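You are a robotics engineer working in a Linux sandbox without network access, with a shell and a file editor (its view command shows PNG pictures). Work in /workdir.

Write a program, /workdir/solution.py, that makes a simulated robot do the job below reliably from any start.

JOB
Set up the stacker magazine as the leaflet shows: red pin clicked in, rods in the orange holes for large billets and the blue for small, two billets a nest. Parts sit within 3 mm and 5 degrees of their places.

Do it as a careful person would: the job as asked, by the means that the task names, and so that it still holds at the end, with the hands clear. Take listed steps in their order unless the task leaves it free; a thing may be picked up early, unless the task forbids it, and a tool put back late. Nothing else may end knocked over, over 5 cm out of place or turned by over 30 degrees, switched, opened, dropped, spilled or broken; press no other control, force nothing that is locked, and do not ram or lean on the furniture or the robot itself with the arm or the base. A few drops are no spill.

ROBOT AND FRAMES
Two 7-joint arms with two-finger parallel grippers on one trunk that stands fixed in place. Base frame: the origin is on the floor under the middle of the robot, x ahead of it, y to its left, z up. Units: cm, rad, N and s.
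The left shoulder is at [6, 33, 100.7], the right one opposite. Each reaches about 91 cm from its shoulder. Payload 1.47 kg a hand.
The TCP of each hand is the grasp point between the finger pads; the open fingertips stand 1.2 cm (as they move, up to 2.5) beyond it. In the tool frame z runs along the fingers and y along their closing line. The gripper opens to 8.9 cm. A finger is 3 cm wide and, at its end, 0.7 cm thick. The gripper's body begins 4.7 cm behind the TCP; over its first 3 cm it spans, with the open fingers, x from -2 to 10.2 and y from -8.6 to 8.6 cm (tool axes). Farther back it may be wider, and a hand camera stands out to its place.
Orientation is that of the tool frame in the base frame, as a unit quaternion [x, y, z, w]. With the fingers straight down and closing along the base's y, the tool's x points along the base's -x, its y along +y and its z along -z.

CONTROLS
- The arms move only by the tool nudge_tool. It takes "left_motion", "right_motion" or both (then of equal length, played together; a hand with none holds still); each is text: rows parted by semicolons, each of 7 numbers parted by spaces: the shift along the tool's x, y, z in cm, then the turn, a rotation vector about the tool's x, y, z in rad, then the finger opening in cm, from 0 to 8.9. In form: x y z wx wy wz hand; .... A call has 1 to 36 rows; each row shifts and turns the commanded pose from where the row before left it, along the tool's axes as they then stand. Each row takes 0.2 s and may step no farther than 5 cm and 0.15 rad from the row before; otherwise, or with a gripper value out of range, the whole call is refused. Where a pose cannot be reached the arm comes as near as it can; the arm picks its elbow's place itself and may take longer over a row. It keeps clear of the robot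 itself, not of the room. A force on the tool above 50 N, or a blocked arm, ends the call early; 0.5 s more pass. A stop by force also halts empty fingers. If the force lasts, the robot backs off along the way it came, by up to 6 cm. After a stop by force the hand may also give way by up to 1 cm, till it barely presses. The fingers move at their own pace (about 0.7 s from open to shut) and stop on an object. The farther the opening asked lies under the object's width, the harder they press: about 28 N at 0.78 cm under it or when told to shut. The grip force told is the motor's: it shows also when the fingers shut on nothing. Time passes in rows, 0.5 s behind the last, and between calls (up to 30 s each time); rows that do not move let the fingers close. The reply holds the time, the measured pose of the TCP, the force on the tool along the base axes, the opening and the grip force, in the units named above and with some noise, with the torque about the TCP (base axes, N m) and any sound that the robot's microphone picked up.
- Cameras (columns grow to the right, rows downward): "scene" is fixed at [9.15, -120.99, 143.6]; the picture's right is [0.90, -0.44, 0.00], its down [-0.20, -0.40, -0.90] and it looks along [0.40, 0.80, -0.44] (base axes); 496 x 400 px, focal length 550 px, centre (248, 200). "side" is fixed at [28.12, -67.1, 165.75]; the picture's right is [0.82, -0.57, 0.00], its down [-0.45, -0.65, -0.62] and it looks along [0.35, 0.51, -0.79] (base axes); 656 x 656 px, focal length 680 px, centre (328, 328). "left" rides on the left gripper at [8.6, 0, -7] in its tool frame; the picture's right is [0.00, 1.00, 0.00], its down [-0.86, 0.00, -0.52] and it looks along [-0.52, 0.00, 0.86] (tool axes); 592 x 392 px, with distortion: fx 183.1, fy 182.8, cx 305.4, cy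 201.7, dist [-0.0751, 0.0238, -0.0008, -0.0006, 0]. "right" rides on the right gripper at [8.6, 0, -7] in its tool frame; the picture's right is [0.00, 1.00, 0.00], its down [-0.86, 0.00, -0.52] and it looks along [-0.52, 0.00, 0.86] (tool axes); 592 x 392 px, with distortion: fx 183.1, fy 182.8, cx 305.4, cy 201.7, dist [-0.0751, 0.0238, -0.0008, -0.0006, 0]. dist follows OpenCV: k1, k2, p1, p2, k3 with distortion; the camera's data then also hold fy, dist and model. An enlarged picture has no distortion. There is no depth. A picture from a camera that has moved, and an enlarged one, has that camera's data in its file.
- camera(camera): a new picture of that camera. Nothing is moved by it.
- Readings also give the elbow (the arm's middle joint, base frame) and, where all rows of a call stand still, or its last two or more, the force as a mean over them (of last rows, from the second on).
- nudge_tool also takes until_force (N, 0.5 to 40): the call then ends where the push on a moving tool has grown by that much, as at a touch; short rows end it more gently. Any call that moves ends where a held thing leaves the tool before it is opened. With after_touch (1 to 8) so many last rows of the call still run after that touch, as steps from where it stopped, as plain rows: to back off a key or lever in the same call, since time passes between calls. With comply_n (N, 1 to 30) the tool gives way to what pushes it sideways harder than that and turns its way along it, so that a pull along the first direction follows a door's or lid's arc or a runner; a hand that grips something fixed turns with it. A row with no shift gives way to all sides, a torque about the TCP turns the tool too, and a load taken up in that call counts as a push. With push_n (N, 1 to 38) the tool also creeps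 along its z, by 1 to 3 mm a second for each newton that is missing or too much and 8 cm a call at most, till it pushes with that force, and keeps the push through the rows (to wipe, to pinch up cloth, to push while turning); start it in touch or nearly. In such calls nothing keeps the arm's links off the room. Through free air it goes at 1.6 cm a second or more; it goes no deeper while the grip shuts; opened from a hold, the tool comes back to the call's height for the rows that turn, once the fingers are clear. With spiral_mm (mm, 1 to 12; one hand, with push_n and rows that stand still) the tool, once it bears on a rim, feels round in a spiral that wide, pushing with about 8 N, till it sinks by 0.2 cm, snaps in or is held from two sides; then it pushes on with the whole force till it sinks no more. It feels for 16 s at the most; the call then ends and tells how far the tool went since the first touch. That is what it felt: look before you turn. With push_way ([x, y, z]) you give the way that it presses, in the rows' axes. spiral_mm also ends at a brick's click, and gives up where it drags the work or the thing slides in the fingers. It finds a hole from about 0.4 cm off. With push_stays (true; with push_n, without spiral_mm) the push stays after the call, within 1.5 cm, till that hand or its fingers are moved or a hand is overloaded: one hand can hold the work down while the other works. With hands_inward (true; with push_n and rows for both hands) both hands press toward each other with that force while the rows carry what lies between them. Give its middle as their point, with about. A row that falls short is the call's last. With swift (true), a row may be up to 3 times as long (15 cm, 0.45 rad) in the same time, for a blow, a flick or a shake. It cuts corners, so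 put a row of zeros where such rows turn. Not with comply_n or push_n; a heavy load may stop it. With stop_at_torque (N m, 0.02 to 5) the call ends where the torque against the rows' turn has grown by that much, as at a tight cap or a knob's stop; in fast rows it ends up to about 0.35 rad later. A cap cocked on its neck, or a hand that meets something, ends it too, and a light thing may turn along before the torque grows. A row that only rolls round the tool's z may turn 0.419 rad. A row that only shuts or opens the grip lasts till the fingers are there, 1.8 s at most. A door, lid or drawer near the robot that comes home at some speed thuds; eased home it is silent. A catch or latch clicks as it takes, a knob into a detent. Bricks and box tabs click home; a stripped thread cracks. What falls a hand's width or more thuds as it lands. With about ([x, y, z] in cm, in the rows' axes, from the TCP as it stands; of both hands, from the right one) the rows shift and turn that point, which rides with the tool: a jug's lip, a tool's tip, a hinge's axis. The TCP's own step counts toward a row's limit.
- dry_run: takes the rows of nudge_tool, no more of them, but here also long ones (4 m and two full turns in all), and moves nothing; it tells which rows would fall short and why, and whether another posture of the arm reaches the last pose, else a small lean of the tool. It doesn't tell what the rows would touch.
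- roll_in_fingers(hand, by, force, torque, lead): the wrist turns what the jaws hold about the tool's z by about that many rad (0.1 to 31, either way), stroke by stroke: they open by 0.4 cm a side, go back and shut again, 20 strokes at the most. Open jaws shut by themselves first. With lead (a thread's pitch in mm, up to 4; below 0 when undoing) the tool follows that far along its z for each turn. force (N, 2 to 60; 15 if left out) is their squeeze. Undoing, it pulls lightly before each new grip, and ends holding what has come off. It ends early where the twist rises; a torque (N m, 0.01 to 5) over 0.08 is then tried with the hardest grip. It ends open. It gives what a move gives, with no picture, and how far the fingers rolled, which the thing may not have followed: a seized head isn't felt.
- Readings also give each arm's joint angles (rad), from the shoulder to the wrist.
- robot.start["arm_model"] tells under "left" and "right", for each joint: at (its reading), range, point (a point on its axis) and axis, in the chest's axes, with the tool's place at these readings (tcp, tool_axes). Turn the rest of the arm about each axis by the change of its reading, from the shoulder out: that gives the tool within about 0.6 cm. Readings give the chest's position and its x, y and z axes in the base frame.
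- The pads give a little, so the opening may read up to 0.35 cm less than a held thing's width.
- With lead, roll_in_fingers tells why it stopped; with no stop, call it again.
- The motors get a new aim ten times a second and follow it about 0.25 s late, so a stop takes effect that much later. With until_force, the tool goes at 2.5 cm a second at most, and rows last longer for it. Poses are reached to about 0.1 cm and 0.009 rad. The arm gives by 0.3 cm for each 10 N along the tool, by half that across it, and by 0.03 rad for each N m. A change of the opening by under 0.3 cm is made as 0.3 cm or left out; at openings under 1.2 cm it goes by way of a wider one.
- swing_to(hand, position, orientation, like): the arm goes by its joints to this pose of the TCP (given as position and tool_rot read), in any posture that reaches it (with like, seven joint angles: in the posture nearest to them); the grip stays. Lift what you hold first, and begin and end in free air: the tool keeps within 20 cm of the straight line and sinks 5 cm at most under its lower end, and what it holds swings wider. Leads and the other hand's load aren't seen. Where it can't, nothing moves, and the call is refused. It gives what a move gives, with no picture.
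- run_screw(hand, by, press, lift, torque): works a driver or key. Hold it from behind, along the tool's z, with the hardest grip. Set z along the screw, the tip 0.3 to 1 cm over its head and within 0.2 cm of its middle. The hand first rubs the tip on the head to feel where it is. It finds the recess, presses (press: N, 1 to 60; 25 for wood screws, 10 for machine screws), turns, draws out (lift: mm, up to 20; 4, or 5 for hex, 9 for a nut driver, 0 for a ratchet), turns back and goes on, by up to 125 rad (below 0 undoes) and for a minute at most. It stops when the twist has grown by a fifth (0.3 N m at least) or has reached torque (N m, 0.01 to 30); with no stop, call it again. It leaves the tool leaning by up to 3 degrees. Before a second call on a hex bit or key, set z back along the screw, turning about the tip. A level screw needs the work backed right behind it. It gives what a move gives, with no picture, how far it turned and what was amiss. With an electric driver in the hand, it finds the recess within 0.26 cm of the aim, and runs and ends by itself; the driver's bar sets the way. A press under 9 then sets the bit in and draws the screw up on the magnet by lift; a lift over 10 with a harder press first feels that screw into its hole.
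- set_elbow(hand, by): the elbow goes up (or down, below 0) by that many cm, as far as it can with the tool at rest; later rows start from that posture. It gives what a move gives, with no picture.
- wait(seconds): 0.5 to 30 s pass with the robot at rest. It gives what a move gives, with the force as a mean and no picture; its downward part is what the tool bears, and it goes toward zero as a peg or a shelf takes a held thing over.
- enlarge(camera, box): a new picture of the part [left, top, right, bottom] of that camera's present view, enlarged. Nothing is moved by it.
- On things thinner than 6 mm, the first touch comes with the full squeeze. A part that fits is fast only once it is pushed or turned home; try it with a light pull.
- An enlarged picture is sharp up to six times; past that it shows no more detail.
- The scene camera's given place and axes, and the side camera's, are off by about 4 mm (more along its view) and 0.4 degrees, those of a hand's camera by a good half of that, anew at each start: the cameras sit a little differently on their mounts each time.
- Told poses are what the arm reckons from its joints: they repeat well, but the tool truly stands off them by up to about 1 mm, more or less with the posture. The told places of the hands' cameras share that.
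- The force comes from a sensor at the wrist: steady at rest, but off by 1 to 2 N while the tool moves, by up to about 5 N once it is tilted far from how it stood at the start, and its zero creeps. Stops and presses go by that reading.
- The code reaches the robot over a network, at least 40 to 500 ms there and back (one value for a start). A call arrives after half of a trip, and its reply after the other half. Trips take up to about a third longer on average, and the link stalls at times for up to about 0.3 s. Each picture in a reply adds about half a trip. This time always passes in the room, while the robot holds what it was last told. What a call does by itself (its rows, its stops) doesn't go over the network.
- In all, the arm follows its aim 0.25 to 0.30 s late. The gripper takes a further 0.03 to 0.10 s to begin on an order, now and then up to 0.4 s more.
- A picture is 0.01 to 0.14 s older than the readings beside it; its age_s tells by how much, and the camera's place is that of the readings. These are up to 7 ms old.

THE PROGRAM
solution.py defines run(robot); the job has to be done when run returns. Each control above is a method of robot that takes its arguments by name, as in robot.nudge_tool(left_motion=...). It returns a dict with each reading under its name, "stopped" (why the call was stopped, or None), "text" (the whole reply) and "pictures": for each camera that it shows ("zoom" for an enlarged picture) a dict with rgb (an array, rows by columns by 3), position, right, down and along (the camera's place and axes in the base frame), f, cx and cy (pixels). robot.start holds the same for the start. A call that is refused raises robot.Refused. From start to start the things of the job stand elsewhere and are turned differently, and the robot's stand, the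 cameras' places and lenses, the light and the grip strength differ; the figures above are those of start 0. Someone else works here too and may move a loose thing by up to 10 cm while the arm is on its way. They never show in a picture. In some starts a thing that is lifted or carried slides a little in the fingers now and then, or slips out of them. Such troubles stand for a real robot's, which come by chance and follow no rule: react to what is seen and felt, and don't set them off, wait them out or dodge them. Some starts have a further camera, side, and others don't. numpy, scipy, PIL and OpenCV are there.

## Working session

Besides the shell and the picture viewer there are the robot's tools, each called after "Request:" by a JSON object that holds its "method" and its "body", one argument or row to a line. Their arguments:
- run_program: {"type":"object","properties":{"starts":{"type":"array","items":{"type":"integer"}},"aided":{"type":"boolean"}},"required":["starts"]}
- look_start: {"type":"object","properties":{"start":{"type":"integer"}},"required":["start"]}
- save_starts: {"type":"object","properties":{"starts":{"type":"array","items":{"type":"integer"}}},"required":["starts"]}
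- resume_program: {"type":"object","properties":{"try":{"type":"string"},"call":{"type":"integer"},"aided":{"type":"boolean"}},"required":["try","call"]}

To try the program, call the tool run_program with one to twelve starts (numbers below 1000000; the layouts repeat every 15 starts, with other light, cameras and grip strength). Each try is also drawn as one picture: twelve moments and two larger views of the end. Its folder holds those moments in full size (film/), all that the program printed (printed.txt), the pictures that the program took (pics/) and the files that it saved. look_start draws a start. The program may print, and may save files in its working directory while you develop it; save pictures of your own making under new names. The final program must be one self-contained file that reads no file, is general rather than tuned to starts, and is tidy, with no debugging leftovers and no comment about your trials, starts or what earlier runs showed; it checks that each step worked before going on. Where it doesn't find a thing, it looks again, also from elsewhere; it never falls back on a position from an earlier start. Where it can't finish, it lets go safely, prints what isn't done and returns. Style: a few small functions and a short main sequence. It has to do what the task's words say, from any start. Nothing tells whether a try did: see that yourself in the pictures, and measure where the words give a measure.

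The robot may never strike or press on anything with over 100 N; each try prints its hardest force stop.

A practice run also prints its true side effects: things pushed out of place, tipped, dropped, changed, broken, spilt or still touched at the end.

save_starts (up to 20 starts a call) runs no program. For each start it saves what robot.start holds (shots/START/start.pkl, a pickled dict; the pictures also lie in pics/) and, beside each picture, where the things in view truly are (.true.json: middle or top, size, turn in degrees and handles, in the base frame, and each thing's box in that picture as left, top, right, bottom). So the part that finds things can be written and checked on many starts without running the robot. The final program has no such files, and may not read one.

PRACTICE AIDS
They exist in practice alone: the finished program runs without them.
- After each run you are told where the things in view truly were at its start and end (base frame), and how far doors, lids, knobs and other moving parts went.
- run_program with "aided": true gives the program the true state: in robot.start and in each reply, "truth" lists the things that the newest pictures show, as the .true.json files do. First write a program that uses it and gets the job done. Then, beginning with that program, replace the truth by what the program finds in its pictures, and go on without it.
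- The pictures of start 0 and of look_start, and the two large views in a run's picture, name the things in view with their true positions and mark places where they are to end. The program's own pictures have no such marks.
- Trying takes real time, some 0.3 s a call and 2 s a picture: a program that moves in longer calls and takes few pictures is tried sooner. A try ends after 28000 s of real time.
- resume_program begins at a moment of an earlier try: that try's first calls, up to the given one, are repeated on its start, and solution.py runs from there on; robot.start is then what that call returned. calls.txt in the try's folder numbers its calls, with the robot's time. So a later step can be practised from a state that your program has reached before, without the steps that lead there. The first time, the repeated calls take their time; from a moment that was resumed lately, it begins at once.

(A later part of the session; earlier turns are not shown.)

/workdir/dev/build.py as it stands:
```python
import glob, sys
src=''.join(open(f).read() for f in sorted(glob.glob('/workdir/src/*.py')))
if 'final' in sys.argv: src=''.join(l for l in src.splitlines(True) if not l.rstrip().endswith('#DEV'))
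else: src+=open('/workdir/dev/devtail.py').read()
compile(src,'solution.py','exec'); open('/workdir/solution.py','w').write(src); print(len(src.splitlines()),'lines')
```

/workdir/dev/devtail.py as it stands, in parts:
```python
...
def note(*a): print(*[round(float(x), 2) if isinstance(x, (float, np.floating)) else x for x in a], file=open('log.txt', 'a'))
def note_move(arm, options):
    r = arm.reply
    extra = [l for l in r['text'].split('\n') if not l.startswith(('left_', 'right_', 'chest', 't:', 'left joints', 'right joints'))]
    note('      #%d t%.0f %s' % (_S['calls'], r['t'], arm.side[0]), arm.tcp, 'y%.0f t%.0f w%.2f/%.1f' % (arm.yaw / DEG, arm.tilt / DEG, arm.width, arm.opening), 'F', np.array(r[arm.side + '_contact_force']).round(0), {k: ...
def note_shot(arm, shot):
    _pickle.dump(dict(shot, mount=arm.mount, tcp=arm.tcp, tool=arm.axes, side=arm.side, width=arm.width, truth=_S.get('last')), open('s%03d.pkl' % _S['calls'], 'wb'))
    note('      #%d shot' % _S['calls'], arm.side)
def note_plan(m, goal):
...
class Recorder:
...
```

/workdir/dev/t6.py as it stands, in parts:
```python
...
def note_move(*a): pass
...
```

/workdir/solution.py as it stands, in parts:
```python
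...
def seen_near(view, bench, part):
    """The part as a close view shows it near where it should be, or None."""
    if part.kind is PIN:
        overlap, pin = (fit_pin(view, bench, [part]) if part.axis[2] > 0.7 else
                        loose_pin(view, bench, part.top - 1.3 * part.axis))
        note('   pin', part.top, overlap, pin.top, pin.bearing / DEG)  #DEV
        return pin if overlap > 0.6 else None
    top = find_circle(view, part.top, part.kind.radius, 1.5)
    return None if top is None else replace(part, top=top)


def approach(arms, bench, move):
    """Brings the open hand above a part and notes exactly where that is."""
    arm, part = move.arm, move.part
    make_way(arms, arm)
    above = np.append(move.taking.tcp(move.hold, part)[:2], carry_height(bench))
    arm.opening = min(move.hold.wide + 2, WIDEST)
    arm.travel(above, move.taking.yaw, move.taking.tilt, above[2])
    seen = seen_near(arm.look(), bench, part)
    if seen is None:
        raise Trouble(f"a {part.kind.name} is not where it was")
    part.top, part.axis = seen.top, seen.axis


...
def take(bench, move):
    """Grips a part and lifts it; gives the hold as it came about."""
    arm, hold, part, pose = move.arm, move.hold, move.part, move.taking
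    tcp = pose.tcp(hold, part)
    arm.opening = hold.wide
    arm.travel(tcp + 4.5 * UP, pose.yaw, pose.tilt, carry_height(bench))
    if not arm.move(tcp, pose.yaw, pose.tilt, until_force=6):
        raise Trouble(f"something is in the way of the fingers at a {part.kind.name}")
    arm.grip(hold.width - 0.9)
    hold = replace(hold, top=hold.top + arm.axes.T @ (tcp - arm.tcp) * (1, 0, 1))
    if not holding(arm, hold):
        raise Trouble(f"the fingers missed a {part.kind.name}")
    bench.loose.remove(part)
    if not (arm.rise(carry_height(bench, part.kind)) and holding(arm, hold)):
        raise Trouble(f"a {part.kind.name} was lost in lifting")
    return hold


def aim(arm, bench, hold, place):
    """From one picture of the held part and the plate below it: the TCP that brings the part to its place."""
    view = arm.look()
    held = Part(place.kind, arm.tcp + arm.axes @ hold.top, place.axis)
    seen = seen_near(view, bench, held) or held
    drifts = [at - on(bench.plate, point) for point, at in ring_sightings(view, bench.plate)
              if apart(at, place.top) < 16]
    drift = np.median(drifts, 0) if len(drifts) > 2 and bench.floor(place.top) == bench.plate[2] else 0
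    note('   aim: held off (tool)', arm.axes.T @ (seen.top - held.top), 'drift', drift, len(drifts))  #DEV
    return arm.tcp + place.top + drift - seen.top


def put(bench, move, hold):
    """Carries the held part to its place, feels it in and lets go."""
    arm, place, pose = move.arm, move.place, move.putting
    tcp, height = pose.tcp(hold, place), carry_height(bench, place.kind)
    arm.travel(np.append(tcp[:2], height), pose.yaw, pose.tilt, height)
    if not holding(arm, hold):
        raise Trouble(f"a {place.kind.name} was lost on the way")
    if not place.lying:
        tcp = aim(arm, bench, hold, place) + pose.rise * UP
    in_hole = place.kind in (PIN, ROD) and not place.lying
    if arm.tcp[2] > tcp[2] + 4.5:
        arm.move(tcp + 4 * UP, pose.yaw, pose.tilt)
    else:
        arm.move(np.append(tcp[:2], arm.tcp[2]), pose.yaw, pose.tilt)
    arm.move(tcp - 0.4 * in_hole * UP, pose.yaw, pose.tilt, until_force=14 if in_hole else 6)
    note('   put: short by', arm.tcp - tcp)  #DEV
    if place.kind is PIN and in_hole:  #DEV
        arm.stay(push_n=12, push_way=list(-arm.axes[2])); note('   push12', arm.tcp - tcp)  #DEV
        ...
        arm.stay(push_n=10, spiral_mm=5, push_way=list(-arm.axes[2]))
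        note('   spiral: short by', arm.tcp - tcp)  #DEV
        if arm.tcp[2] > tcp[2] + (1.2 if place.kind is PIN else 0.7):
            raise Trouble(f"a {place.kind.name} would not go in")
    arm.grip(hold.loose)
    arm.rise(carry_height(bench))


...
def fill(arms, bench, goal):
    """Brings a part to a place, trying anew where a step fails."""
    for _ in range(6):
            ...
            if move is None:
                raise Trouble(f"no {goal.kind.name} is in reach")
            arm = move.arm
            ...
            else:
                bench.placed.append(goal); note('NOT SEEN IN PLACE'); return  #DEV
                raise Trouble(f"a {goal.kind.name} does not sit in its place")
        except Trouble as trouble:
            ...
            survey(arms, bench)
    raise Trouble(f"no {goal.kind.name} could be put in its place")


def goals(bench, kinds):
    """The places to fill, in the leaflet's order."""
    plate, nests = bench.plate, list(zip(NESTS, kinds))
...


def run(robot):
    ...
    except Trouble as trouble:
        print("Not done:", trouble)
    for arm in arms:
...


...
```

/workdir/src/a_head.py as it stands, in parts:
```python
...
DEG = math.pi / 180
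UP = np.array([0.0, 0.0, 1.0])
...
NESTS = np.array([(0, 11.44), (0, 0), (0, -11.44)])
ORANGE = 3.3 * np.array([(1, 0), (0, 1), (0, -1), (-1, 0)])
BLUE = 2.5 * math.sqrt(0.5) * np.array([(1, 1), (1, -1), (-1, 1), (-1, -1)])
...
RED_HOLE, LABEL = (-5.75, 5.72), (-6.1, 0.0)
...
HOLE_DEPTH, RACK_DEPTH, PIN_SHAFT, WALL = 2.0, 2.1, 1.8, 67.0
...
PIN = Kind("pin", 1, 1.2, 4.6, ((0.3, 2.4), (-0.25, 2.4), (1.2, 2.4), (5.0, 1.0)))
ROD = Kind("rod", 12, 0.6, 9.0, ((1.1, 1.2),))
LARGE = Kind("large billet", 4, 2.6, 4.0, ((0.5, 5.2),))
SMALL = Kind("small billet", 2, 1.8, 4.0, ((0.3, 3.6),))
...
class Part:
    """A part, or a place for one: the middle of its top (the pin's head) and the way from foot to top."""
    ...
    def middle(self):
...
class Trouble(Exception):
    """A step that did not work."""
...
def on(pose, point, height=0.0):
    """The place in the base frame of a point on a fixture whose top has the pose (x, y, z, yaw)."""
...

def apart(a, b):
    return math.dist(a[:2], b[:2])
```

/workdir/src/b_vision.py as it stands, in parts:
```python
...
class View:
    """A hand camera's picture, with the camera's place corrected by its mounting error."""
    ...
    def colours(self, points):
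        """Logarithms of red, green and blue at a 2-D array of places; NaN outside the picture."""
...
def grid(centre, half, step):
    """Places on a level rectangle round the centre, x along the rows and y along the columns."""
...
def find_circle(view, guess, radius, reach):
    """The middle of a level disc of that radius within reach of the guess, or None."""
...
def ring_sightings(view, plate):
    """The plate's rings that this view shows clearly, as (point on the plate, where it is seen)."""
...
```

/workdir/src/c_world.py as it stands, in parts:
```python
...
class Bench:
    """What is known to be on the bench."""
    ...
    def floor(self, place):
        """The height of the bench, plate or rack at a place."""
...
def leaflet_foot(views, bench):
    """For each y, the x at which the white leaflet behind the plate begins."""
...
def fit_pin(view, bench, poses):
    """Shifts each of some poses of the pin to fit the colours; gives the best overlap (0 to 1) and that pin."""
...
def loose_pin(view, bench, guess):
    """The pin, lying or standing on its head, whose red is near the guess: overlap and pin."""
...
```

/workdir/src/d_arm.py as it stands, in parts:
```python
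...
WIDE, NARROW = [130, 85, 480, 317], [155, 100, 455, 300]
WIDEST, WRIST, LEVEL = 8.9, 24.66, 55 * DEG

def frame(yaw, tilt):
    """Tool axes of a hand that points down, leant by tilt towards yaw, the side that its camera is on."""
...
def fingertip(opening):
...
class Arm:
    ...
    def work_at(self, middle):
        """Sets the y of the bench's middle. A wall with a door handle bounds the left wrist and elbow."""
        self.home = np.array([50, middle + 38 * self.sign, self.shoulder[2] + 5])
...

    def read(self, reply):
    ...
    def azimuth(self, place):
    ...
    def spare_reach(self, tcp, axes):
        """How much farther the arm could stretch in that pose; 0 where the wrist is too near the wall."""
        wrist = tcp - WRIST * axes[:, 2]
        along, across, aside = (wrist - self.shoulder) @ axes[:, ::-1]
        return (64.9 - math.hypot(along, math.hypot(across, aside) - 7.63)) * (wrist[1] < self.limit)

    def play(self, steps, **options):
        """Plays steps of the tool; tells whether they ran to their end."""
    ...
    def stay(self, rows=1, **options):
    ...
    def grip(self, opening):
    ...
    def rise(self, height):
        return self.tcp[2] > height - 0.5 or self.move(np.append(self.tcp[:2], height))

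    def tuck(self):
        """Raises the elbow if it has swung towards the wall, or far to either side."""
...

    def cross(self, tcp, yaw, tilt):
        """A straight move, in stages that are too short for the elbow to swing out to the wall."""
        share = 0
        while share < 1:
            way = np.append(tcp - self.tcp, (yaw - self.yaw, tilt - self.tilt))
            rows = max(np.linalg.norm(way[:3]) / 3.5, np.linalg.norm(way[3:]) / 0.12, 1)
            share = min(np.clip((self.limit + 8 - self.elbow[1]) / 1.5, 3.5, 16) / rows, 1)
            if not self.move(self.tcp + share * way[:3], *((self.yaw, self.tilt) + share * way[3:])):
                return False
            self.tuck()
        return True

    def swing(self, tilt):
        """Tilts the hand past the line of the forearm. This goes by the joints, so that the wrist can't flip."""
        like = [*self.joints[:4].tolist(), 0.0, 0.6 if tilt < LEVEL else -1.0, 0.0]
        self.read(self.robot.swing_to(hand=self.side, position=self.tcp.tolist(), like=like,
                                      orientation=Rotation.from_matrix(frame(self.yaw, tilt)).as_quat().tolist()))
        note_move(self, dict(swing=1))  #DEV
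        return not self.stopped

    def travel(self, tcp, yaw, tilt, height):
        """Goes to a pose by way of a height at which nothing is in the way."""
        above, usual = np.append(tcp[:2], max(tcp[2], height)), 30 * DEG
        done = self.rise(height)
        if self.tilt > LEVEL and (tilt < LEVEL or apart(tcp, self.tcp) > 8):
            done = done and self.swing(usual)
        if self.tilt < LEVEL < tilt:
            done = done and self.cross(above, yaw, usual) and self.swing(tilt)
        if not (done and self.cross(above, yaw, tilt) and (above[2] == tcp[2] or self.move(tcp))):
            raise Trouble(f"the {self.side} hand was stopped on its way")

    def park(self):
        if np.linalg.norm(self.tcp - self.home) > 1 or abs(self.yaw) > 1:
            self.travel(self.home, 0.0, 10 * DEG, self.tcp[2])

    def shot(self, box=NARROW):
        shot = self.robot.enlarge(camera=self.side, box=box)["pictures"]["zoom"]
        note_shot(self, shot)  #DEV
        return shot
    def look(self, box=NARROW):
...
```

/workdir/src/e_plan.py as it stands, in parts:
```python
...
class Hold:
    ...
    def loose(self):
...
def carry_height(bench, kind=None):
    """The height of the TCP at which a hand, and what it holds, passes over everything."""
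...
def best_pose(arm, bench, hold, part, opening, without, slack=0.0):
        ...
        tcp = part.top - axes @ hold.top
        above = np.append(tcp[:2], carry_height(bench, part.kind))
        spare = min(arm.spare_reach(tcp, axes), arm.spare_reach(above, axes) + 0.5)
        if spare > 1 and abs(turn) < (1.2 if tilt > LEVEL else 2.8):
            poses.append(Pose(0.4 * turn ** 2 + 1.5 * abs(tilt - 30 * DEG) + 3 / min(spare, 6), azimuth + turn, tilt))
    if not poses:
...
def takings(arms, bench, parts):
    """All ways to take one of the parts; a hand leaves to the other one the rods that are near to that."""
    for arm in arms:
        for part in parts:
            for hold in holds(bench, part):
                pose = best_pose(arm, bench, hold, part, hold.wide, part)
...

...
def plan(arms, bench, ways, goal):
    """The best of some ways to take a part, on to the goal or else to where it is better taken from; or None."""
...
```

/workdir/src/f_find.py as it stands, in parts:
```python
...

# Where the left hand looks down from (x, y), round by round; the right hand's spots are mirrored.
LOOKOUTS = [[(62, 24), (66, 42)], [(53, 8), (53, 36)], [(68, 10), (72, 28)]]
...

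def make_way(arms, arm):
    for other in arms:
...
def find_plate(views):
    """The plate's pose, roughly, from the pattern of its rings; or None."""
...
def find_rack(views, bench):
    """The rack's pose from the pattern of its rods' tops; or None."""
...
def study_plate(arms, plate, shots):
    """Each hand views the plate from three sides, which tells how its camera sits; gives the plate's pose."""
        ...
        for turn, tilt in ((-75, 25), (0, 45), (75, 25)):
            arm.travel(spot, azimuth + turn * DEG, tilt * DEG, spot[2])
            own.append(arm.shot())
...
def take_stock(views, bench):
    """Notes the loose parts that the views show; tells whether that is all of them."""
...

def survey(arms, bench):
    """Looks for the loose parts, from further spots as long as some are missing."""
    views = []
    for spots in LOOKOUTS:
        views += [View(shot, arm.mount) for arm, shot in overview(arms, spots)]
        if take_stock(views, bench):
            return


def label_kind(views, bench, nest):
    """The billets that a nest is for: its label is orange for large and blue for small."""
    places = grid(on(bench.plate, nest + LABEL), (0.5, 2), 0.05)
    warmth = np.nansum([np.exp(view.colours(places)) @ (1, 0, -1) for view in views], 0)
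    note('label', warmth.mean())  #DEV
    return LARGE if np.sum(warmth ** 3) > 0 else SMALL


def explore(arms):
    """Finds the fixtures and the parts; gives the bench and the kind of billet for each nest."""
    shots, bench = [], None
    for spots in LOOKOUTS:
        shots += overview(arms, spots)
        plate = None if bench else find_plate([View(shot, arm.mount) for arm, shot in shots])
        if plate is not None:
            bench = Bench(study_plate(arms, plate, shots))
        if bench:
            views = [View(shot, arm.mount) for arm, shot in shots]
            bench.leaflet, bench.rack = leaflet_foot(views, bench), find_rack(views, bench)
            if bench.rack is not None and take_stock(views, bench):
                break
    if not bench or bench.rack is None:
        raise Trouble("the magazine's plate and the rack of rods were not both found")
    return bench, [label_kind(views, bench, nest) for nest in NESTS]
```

```bash
cd /workdir; python - <<'E'
def sub(f,a,b):
    s=open(f).read(); assert s.count(a)==1,(f,a,s.count(a)); open(f,'w').write(s.replace(a,b))
f='src/d_arm.py'
sub(f,'''        """Sets the y of the bench's middle. A wall with a door handle bounds the left wrist and elbow."""''','''        """Sets the y of the bench's middle. The wall's door handle limits how far left the left forearm may go."""''')
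sub(f,'''        return (64.9 - math.hypot(along, math.hypot(across, aside) - 7.63)) * (wrist[1] < self.limit)
''','''        past_handle = np.clip(1.5 * (wrist[0] - 64), 0, 6)
        return (64.9 - math.hypot(along, math.hypot(across, aside) - 7.63)) * (wrist[1] < self.limit + past_handle)

    def inward(self, tcp, axes):
        """The TCP shifted so far from the wall that the forearm can pass the door handle."""
        return tcp - (0, max(tcp[1] - WRIST * axes[1, 2] - self.limit, 0), 0)
''')
s=open(f).read(); i=s.index('    def cross(self'); j=s.index('    def park(self')
s=s[:i]+'''    def cross(self, tcp, yaw, tilt):
        """A straight move, in stages that are too short for the elbow to swing out to the wall."""
        while True:
            way = np.append(tcp - self.tcp, (yaw - self.yaw, tilt - self.tilt))
            rows = max(np.linalg.norm(way[:3]) / 3.5, np.linalg.norm(way[3:]) / 0.12)
            if rows < 0.3:
                return
            share = min(np.clip((self.limit + 8 - self.elbow[1]) / 1.5, 3.5, 16) / rows, 1)
            if not self.move(self.tcp + share * way[:3], *((self.yaw, self.tilt) + share * way[3:])):
                raise Trouble(f"the {self.side} hand was stopped on its way")
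            self.tuck()
            if share == 1:
                return

    def swing(self, tilt):
        """Tilts the hand past the line of the forearm: by the joints if it can, so that the wrist does not flip."""
        like = [*self.joints[:4].tolist(), 0.0, 0.6 if tilt < LEVEL else -1.0, 0.0]
        try:
            self.read(self.robot.swing_to(hand=self.side, position=self.tcp.tolist(), like=like,
                                          orientation=Rotation.from_matrix(frame(self.yaw, tilt)).as_quat().tolist()))
            note_move(self, dict(swing=1))  #DEV
        except self.robot.Refused:
            note('SWING REFUSED')  #DEV
            self.cross(self.tcp, self.yaw, tilt)

    def travel(self, tcp, yaw, tilt):
        """Goes to a pose that is high enough for nothing to be in the way; it rises first."""
        self.rise(min(tcp[2], self.home[2] - 10))
        self.cross(self.inward(self.tcp, self.axes), self.yaw, self.tilt)
        if self.tilt > LEVEL and (tilt < LEVEL or apart(tcp, self.tcp) > 8):
            self.swing(USUAL)
        if self.tilt < LEVEL < tilt:
            self.cross(tcp, yaw, USUAL)
            self.swing(tilt)
        self.cross(self.inward(tcp, frame(yaw, tilt)), yaw, tilt)
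        self.cross(tcp, yaw, tilt)

'''+s[j:]
open(f,'w').write(s)
sub(f,"self.travel(self.home, 0.0, 10 * DEG, self.tcp[2])","self.travel(self.home, 0.0, 10 * DEG)")
sub(f,"WIDEST, WRIST, LEVEL = 8.9, 24.66, 55 * DEG","WIDEST, WRIST = 8.9, 24.66\nUSUAL, LEVEL = 30 * DEG, 55 * DEG")
sub(f,'''        if np.linalg.norm(self.tcp - self.home) > 1 or abs(self.yaw) > 1:
            self.travel''','''        self.travel''')
sub('src/e_plan.py','1.5 * abs(tilt - 30 * DEG)','1.5 * abs(tilt - USUAL)')

f='src/f_find.py'
s=open(f).read()
i=s.index('# Where the left hand looks'); j=s.index('def make_way')
s=s[:i]+'''# Where the left hand looks down from, round by round, as (x, y from the bench's middle); the right hand mirrors it.
LOOKOUTS = [[(62, 14), (66, 40)], [(54, 24), (54, 42)], [(69, 20), (70, 34)]]


def overview(arms, middle, spots):
    """Wide pictures of both hands from above some spots, as (arm, picture)."""
    shots = []
    for arm in sorted(arms, key=lambda arm: -apart(arm.tcp, arm.home)):
        make_way(arms, arm)
        for x, y in spots:
            arm.opening = WIDEST
            arm.travel(np.array([x, middle + y * arm.sign, arm.home[2] + 1]), 0.0, USUAL)
            shots.append((arm, arm.shot(WIDE)))
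    return shots


'''+s[j:]
i=s.index('def survey(')
s=s[:i]+'''def survey(arms, bench):
    """Looks for the loose parts, from further spots as long as some are missing; gives the views."""
    views = []
    for spots in LOOKOUTS:
        views += [View(shot, arm.mount) for arm, shot in overview(arms, bench.plate[1], spots)]
        if bench.rack is None:
            bench.leaflet, bench.rack = leaflet_foot(views, bench), find_rack(views, bench)
        if bench.rack is not None and take_stock(views, bench):
            break
    if bench.rack is None:
        raise Trouble("the rack of rods was not found")
    return views


def label_kind(views, bench, nest):
    """The billets that a nest is for: its label is orange for large and blue for small."""
    places = grid(on(bench.plate, nest + LABEL), (0.5, 2), 0.05)
    warmth = np.nansum([np.exp(view.colours(places)) @ (1, 0, -1) for view in views], 0)
    note('label', warmth.mean())  #DEV
    return LARGE if np.sum(warmth ** 3) > 0 else SMALL


def find_bench(arms):
    """Looks for the magazine's plate, to which all else is related, and measures its pose."""
    shots = []
    for x in (62, 54, 69):
        shots += overview(arms, 0.0, [(x, 19)])
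        plate = find_plate([View(shot, arm.mount) for arm, shot in shots])
        if plate is not None:
            for arm in arms:
                arm.work_at(plate[1])
            return Bench(study_plate(arms, plate, shots))
    raise Trouble("the magazine's plate was not found")


'''
s=s.replace("arm.travel(spot, azimuth + turn * DEG, tilt * DEG, spot[2])","arm.travel(spot, azimuth + turn * DEG, tilt * DEG)")
s=s.replace("""    for arm in arms:
        make_way(arms, arm)
        target""","""    for arm in sorted(arms, key=lambda arm: -apart(arm.tcp, arm.home)):
        make_way(arms, arm)
        target""")
open(f,'w').write(s)
E
cat > src/g_act.py <<'E'
# ---------------------------------------------------------------- handling the parts

HAND = [250, 215, 360, 305]


def seen_near(view, bench, part, reach=1.5):
    """The part as a close view shows it near where it should be, or None."""
    if part.kind is PIN:
        overlap, pin = (fit_pin(view, bench, [part]) if part.axis[2] > 0.7 else
                        loose_pin(view, bench, part.top - 1.3 * part.axis))
        note('   pin', part.top, overlap, pin.top, pin.bearing / DEG)  #DEV
        return pin if overlap > 0.6 else None
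    top = find_circle(view, part.top, part.kind.radius, reach)
    return None if top is None else replace(part, top=top)


def approach(arms, bench, move):
    """Brings the open hand above a part and notes exactly where that is."""
    arm, part = move.arm, move.part
    make_way(arms, arm)
    arm.opening = min(move.hold.wide + 2, WIDEST)
    arm.travel(at_height(move.taking.tcp(move.hold, part), carry_height(bench)), move.taking.yaw, move.taking.tilt)
    seen = seen_near(arm.look(), bench, part)
    if seen is None:
        raise Trouble(f"a {part.kind.name} is not where it was")
    part.top, part.axis = seen.top, seen.axis


def holding(arm, hold):
    return abs(arm.width - hold.width) < 0.55


def take(bench, move):
    """Grips a part and lifts it; gives the hold as it came about."""
    arm, hold, part, pose = move.arm, move.hold, move.part, move.taking
    tcp = pose.tcp(hold, part)
    arm.opening = hold.wide
    arm.travel(at_height(tcp, carry_height(bench)), pose.yaw, pose.tilt)
    if not (arm.move(tcp + 4.5 * UP, pose.yaw, pose.tilt) and arm.move(tcp, pose.yaw, pose.tilt, until_force=6)):
        raise Trouble(f"something is in the way of the fingers at a {part.kind.name}")
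    arm.grip(hold.width - 0.9)
    hold = replace(hold, top=hold.top + arm.axes.T @ (tcp - arm.tcp) * (1, 0, 1))
    if not holding(arm, hold):
        raise Trouble(f"the fingers missed a {part.kind.name}")
    bench.loose.remove(part)
    arm.shot()  #DEV
    if not (arm.rise(carry_height(bench, part.kind)) and holding(arm, hold)):
        raise Trouble(f"a {part.kind.name} was lost in lifting")
    return hold


def aim(arm, bench, hold, place):
    """From one picture of the held part and the plate below it: the TCP that brings the part to its place."""
    view = arm.look()
    held = Part(place.kind, arm.tcp + arm.axes @ hold.top, place.axis)
    seen = seen_near(view, bench, held, 0.3 if place.kind is ROD else 1.5) or held
    drifts = [at - on(bench.plate, point) for point, at in ring_sightings(view, bench.plate)
              if apart(at, place.top) < 16]
    drift = np.median(drifts, 0) if len(drifts) > 2 and bench.floor(place.top) == bench.plate[2] else 0
    note('   aim: held off (tool)', arm.axes.T @ (seen.top - held.top), 'drift', drift, len(drifts))  #DEV
    if place.kind is ROD: seen = held  #DEV
    return arm.tcp + place.top + drift - seen.top


def ease_down(arm, unloaded, force, lowest):
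    """Pushes down in short steps up to a force, a height or a snap. It gives way sideways, or the part would jam."""
    aim_at = arm.tcp
    for _ in range(40):
        load = arm.force - unloaded
        if load[2] > force or arm.tcp[2] < lowest or "snap" in arm.heard:
            break
        step = np.append(np.clip(0.03 * load[:2], -0.1, 0.1), -0.14)
        aim_at = aim_at + step
        arm.play([(*(arm.axes.T @ step), 0, 0, 0), np.zeros(6), np.zeros(6)])
    if aim_at[2] < arm.tcp[2] - 0.3:
        arm.play([(*(arm.axes.T @ (0.85 * (arm.tcp - aim_at))), 0, 0, 0)])


def insert(arm, kind, pose, tcp):
    """Feels the held pin or rod into the hole below it; tells whether it is in."""
    unloaded, rim = arm.force, tcp[2] + 1.2
    arm.move(tcp - 0.4 * UP, pose.yaw, pose.tilt, until_force=10)
    note('   put: short by', arm.tcp - tcp)  #DEV
    if arm.tcp[2] > rim:
        arm.stay(push_n=10, spiral_mm=5, push_way=list(-arm.axes[2]))
        note('   spiral: short by', arm.tcp - tcp)  #DEV
    if arm.tcp[2] > rim:
        return False
    if kind is PIN or arm.tcp[2] > tcp[2] + 0.3:
        ease_down(arm, unloaded, 23 if kind is PIN else 10, tcp[2] - 0.6)
        note('   eased: short by', arm.tcp - tcp)  #DEV
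    return True


def put(bench, move, hold):
    """Carries the held part to its place, feels it in and lets go."""
    arm, place, pose = move.arm, move.place, move.putting
    tcp = pose.tcp(hold, place)
    arm.travel(at_height(tcp, carry_height(bench, place.kind)), pose.yaw, pose.tilt)
    if not holding(arm, hold):
        raise Trouble(f"a {place.kind.name} was lost on the way")
    if not place.lying:
        tcp = aim(arm, bench, hold, place) + pose.rise * UP
    arm.move(at_height(tcp, min(arm.tcp[2], tcp[2] + 4)), pose.yaw, pose.tilt)
    if place.kind in (PIN, ROD) and not place.lying:
        if not insert(arm, place.kind, pose, tcp):
            arm.rise(arm.tcp[2] + 3); arm.shot(); arm.move(arm.tcp - 3.5 * UP, until_force=5)  #DEV
            arm.grip(hold.loose); arm.rise(carry_height(bench))  #DEV
            raise Trouble(f"a {place.kind.name} would not go in")
    else:
        arm.move(tcp, pose.yaw, pose.tilt, until_force=6)
        note('   put: short by', arm.tcp - tcp)  #DEV
    arm.grip(hold.loose)
    arm.rise(carry_height(bench))


def press_home(arm, bench, place):
    """Presses on the pin's head with the shut fingertips until it snaps in; tells whether it did."""
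    for turn in (0, 30, -30):
        if "snap" in arm.heard:
            return True
        tilt, yaw = 20 * DEG, arm.azimuth(place.top) + turn * DEG
        tcp = place.top - frame(yaw, tilt) @ (-1.5, 0, fingertip(0))
        arm.opening = 0.0
        arm.travel(at_height(tcp, carry_height(bench)), yaw, tilt)
        arm.move(tcp + 2.5 * UP)
        unloaded = arm.force
        arm.move(tcp, until_force=4)
        ease_down(arm, unloaded, 35, tcp[2] - 0.5)
        note('   press', arm.tcp - tcp)  #DEV
        arm.rise(carry_height(bench))
    return "snap" in arm.heard


def fill(arms, bench, goal):
    """Brings a part to a place, trying anew where a step fails."""
    for _ in range(6):
        arm = None
        try:
            parts = [part for part in bench.loose if part.kind is goal.kind]
            move = plan(arms, bench, takings(arms, bench, parts), goal)
            if move is None:
                if _ > 0: break  #DEV
                raise Trouble(f"no {goal.kind.name} is in reach")
            arm = move.arm
            approach(arms, bench, move)
            move = plan(arms, bench, takings([arm], bench, [move.part]), goal)
            if move is None:
                continue
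            note_plan(move, goal)  #DEV
            arm.heard = ""
            put(bench, move, take(bench, move))
            if move.place is not goal:
                bench.loose.append(move.place)
            elif press_home(arm, bench, goal) if goal.kind is PIN else seen_near(arm.look(), bench, goal, 0.35):
                bench.placed.append(goal)
                return
            else:
                bench.placed.append(goal); note('NOT SEEN IN PLACE'); return  #DEV
                raise Trouble(f"a {goal.kind.name} does not sit in its place")
        except Trouble as trouble:
            note('TROUBLE', trouble)  #DEV
            if arm:
                if arm.width > arm.opening + 0.4: raise  #DEV
                arm.grip(arm.width + 1)
                arm.rise(carry_height(bench))
                arm.shot(WIDE)  #DEV
            survey(arms, bench)
    note('GIVEN UP'); return  #DEV
    raise Trouble(f"no {goal.kind.name} could be put in its place")


def goals(bench, kinds):
    """The places to fill, in the leaflet's order."""
    plate, nests = bench.plate, list(zip(NESTS, kinds))
    yield Part(PIN, on(plate, RED_HOLE, PIN.length - PIN_SHAFT), UP)
    for nest, kind in nests:
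        for hole in ORANGE if kind is LARGE else BLUE:
            yield Part(ROD, on(plate, nest + hole, ROD.length - HOLE_DEPTH), UP)
    for layer in (1, 2):
        for nest, kind in nests:
            yield Part(kind, on(plate, nest, layer * kind.length), UP)


def run(robot):
    robot = Recorder(robot)  #DEV
    arms = [Arm(robot, "left"), Arm(robot, "right")]
    try:
        bench = find_bench(arms)
        views = survey(arms, bench)
        for goal in goals(bench, [label_kind(views, bench, nest) for nest in NESTS]):
            fill(arms, bench, goal)
        overview(arms, bench.plate[1], [(62, 12)])  #DEV
        for arm in arms:
            arm.park()
    except Trouble as trouble:
        print("Not done:", trouble)
E
python - <<'E'
def sub(f,a,b):
    s=open(f).read(); assert s.count(a)==1,(f,a,s.count(a)); open(f,'w').write(s.replace(a,b))
sub('src/a_head.py','''def apart(a, b):''','''def at_height(place, height):
    return np.append(place[:2], height)


def apart(a, b):''')
sub('src/d_arm.py','self.move(np.append(self.tcp[:2], height))','self.move(at_height(self.tcp, height))')
sub('src/e_plan.py','np.append(tcp[:2], carry_height(bench, part.kind))','at_height(tcp, carry_height(bench, part.kind))')
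sub('src/g_act.py','HAND = [250, 215, 360, 305]\n\n\n','')
sub('dev/devtail.py',"""    extra = [l for l in r['text'].split('\\n') if not l.startswith(('left_', 'right_', 'chest', 't:', 'left joints', 'right joints'))]
""","""    extra = [l.replace('; the commanded pose', '|').split('|')[0] for l in r['text'].split('\\n') if not l.startswith(('left_', 'right_', 'chest', 't:', 'stops so far'))]
    held = []
    for t in r.get('truth') or []:
        c = np.array(t['centre'])
        if np.linalg.norm(c - arm.tcp) < 7 and arm.width > arm.opening + 0.3 and abs((arm.axes.T @ (c - arm.tcp))[1]) < 0.8:
            held += ['HELD', arm.axes.T @ (c - arm.tcp), 'tilt', t.get('tilt')]
""")
sub('dev/devtail.py',""", r['stopped'] or '', *extra, *[(k, r[k]) for k in r if 'sound' in k or 'heard' in k])""",""", 'E%.0f q5 %.1f q6 %.1f q7 %.1f' % (arm.elbow[1], *arm.joints[4:]), *held, *extra)""")
sub('dev/devtail.py',"def note_shot(arm, shot):\n    _pickle.dump(dict(shot,","def note_shot(arm, shot):\n    _pickle.dump(dict(shot, t=arm.reply['t'],")
E
python dev/t6.py pin $(seq 15 29); python dev/build.py
```

```text
15 rack 24 3s worst 2 p:l t30 y51 c1.6>t30 y-12 c1.4 STAGE w2.4 [59. -8.] 0 | p:r t-15 y0 c2.6>t75 y30 c2.5 | lr
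16 rack 24 3s worst 2 p:l t20 y45 c3.5>t20 y-180 c4.4 STAGE w1.0 [59.  4.] 0 | p:l t-15 y0 c2.8>t75 y-30 c2.5 | ll
17 rack 29 3s worst 3 p:l t30 y0 c1.5>t30 y-108 c2.2 STAGE w4.8 [59.  8.] 0 | p:l t-15 y0 c2.6>t75 y-30 c2.5 | ll
18 rack 24 0s worst 0 p:l t-15 y-105 c4.0>t75 y-30 c2.5 | l
19 rack 24 1s worst 1 p:r t-25 y183 c5.0>t65 y53 c2.4 | r
20 rack 29 2s worst 2 p:l t30 y-33 c2.1>t30 y-12 c1.4 STAGE w1.0 [59.  6.] 0 | p:l t-15 y0 c2.7>t75 y-30 c2.5 | ll
21 rack 29 0s worst 0 p:l t-15 y147 c4.8>t75 y-30 c3.1 | l
22 rack 44 2s worst 2 p:r t30 y0 c4.3>t30 y96 c1.8 STAGE w4.7 [59. 23.] 0 | p:l t-15 y0 c2.5>t75 y-30 c2.5 | rl
23 rack 14 2s worst 2 p:r t30 y0 c2.5>t30 y114 c2.3 STAGE w4.8 [ 59. -10.] 0 | p:r t-15 y0 c2.6>t75 y15 c2.5 | rr
24 rack 24 2s worst 2 p:l t20 y-66 c3.9>t20 y-12 c1.7 STAGE w2.4 [59. -9.] 0 | p:r t-15 y0 c2.6>t75 y30 c2.5 | lr
25 rack 24 2s worst 2 p:l t20 y-48 c1.9>t20 y-0 c1.7 STAGE w1.0 [59.  3.] 0 | p:l t-15 y-0 c2.8>t75 y-30 c2.5 | ll
26 rack 24 3s worst 2 p:l t-15 y-12 c5.2>t-15 y-180 c5.4 STAGE w2.4 [59.  6.] 0 | p:l t-15 y-0 c2.7>t75 y-30 c2.5 | ll
27 rack 34 0s worst 0 p:l t-15 y42 c3.3>t75 y-22 c2.5 | l
28 rack 19 3s worst 2 p:l t20 y-39 c1.8>t20 y-0 c1.7 STAGE w2.4 [59.  1.] 0 | p:l t-15 y-0 c3.1>t75 y-45 c2.5 | ll
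29 rack 29 2s worst 2 p:l t30 y-0 c2.0>t30 y108 c3.4 STAGE w4.8 [59. 12.] 0 | p:l t-15 y0 c2.6>t75 y-23 c2.5 | ll
1050 lines
```

```bash
cd /workdir; python - <<'E'
def sub(f,a,b):
    s=open(f).read(); assert s.count(a)==1,(f,a,s.count(a)); open(f,'w').write(s.replace(a,b))
sub('src/d_arm.py','''        return tcp - (0, max(tcp[1] - WRIST * axes[1, 2] - self.limit, 0), 0)''','''        wrist = tcp - WRIST * axes[:, 2]
        return tcp - (0, max(wrist[1] - self.limit, 0) * (wrist[0] > 55), 0)''')
E
python dev/build.py
```

```text
1051 lines
```

Request:
{"method": "run_program", "body": {
  "starts": [31,38],
  "aided": true
}}

```text
start 31: the program ran to its end; ended at 688 s after 387 calls; force stops 0; side effects: none; picture: runs/014_start31/film.png
truly, at the start (base frame, cm): guide rod middle [63.1, 28.6, 78.9], turned -90.0 degrees; guide rod middle [63.1, 24.0, 78.9], turned -90.0 degrees; guide rod middle [63.1, 19.4, 78.9], turned -90.0 degrees; guide rod middle [67.7, 28.6, 78.9], turned -90.0 degrees; guide rod middle [67.7, 24.0, 78.9], turned -90.0 degrees; guide rod middle [67.7, 19.4, 78.9], turned -90.0 degrees; guide rod middle [72.3, 28.6, 78.9], turned -90.0 degrees; guide rod middle [72.3, 24.0, 78.9], turned -90.0 degrees; guide rod middle [72.3, 19.4, 78.9], turned -90.0 degrees; guide rod middle [76.9, 28.6, 78.9], turned -90.0 degrees; guide rod middle [76.9, 24.0, 78.9], turned -90.0 degrees; guide rod middle [76.9, 19.4, 78.9], turned -90.0 degrees; large billet middle [83.4, -45.8, 76.0], turned 48.0 degrees; small billet middle [72.1, -52.2, 76.0], turned 49.0 degrees; large billet middle [55.2, -19.1, 76.0], turned -25.0 degrees; large billet middle [69.0, -42.0, 76.0], turned -150.0 degrees
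truly, at the end (base frame, cm): guide rod middle [73.8, -10.3, 79.7], turned -83.0 degrees; guide rod middle [75.3, -20.0, 79.7], turned -111.0 degrees; guide rod middle [72.0, -23.4, 79.7], turned -117.0 degrees; guide rod middle [70.1, -6.6, 79.7], turned -81.0 degrees; guide rod middle [72.0, -16.7, 79.7], turned -98.0 degrees; guide rod middle [68.6, -20.0, 79.7], turned -113.0 degrees; guide rod middle [72.0, -0.4, 79.7], turned -113.0 degrees; guide rod middle [73.8, -6.8, 79.7], turned -113.0 degrees; guide rod middle [70.2, -10.3, 79.7], turned -75.0 degrees; guide rod middle [75.3, 2.9, 79.7], turned -105.0 degrees; guide rod middle [72.0, 6.3, 79.7], turned -96.0 degrees; guide rod middle [68.7, 3.0, 79.7], turned -102.0 degrees; large billet middle [71.8, 2.8, 83.2], turned 101.0 degrees; small billet middle [71.7, -8.5, 79.2], turned 56.0 degrees; large billet middle [72.1, -20.1, 79.2], turned 10.0 degrees; large billet middle [71.8, 2.9, 79.2], turned -103.0 degrees

start 38: the program ran to its end; ended at 1254 s after 838 calls; force stops 1, the hardest at 50 N; side effects: staff door leaf is still touched; pressed on staff door leaf with the arm or base; picture: runs/014_start38/film.png
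truly, at the start (base frame, cm): guide rod middle [63.1, 18.6, 78.9], turned -90.0 degrees; guide rod middle [63.1, 14.0, 78.9], turned -90.0 degrees; guide rod middle [63.1, 9.4, 78.9], turned -90.0 degrees; guide rod middle [67.7, 18.6, 78.9], turned -90.0 degrees; guide rod middle [67.7, 14.0, 78.9], turned -90.0 degrees; guide rod middle [67.7, 9.4, 78.9], turned -90.0 degrees; guide rod middle [72.3, 18.6, 78.9], turned -90.0 degrees; guide rod middle [72.3, 14.0, 78.9], turned -90.0 degrees; guide rod middle [72.3, 9.4, 78.9], turned -90.0 degrees; guide rod middle [76.9, 18.6, 78.9], turned -90.0 degrees; guide rod middle [76.9, 14.0, 78.9], turned -90.0 degrees; guide rod middle [76.9, 9.4, 78.9], turned -90.0 degrees; large billet middle [75.1, -53.4, 76.0], turned 14.0 degrees; small billet middle [65.8, -61.5, 76.0], turned -157.0 degrees; large billet middle [91.2, -44.9, 76.0], turned -176.0 degrees; large billet middle [61.2, -49.5, 76.0], turned 27.0 degrees
truly, at the end (base frame, cm): guide rod middle [63.1, 18.6, 78.9], turned -90.0 degrees; guide rod middle [63.1, 14.0, 78.9], turned -90.0 degrees; guide rod middle [63.1, 9.4, 78.9], turned -90.0 degrees; guide rod middle [67.7, 18.6, 78.9], turned -90.0 degrees; guide rod middle [67.7, 14.0, 78.9], turned -90.0 degrees; guide rod middle [67.7, 9.4, 78.9], turned -90.0 degrees; guide rod middle [72.3, 18.6, 78.9], turned -90.0 degrees; guide rod middle [72.3, 14.0, 78.9], turned -90.0 degrees; guide rod middle [69.2, 4.4, 74.6], turned -75.0 degrees; guide rod middle [76.9, 18.6, 78.9], turned -90.0 degrees; guide rod middle [76.9, 14.0, 78.9], turned -90.0 degrees; guide rod middle [76.9, 9.4, 78.9], turned -90.0 degrees; large billet middle [75.1, -53.4, 76.0], turned 14.0 degrees; small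 billet middle [65.8, -61.5, 76.0], turned -157.0 degrees; large billet middle [91.2, -44.9, 76.0], turned -176.0 degrees; large billet middle [61.2, -49.5, 76.0], turned 27.0 degrees
Not done: the left hand was stopped on its way
```

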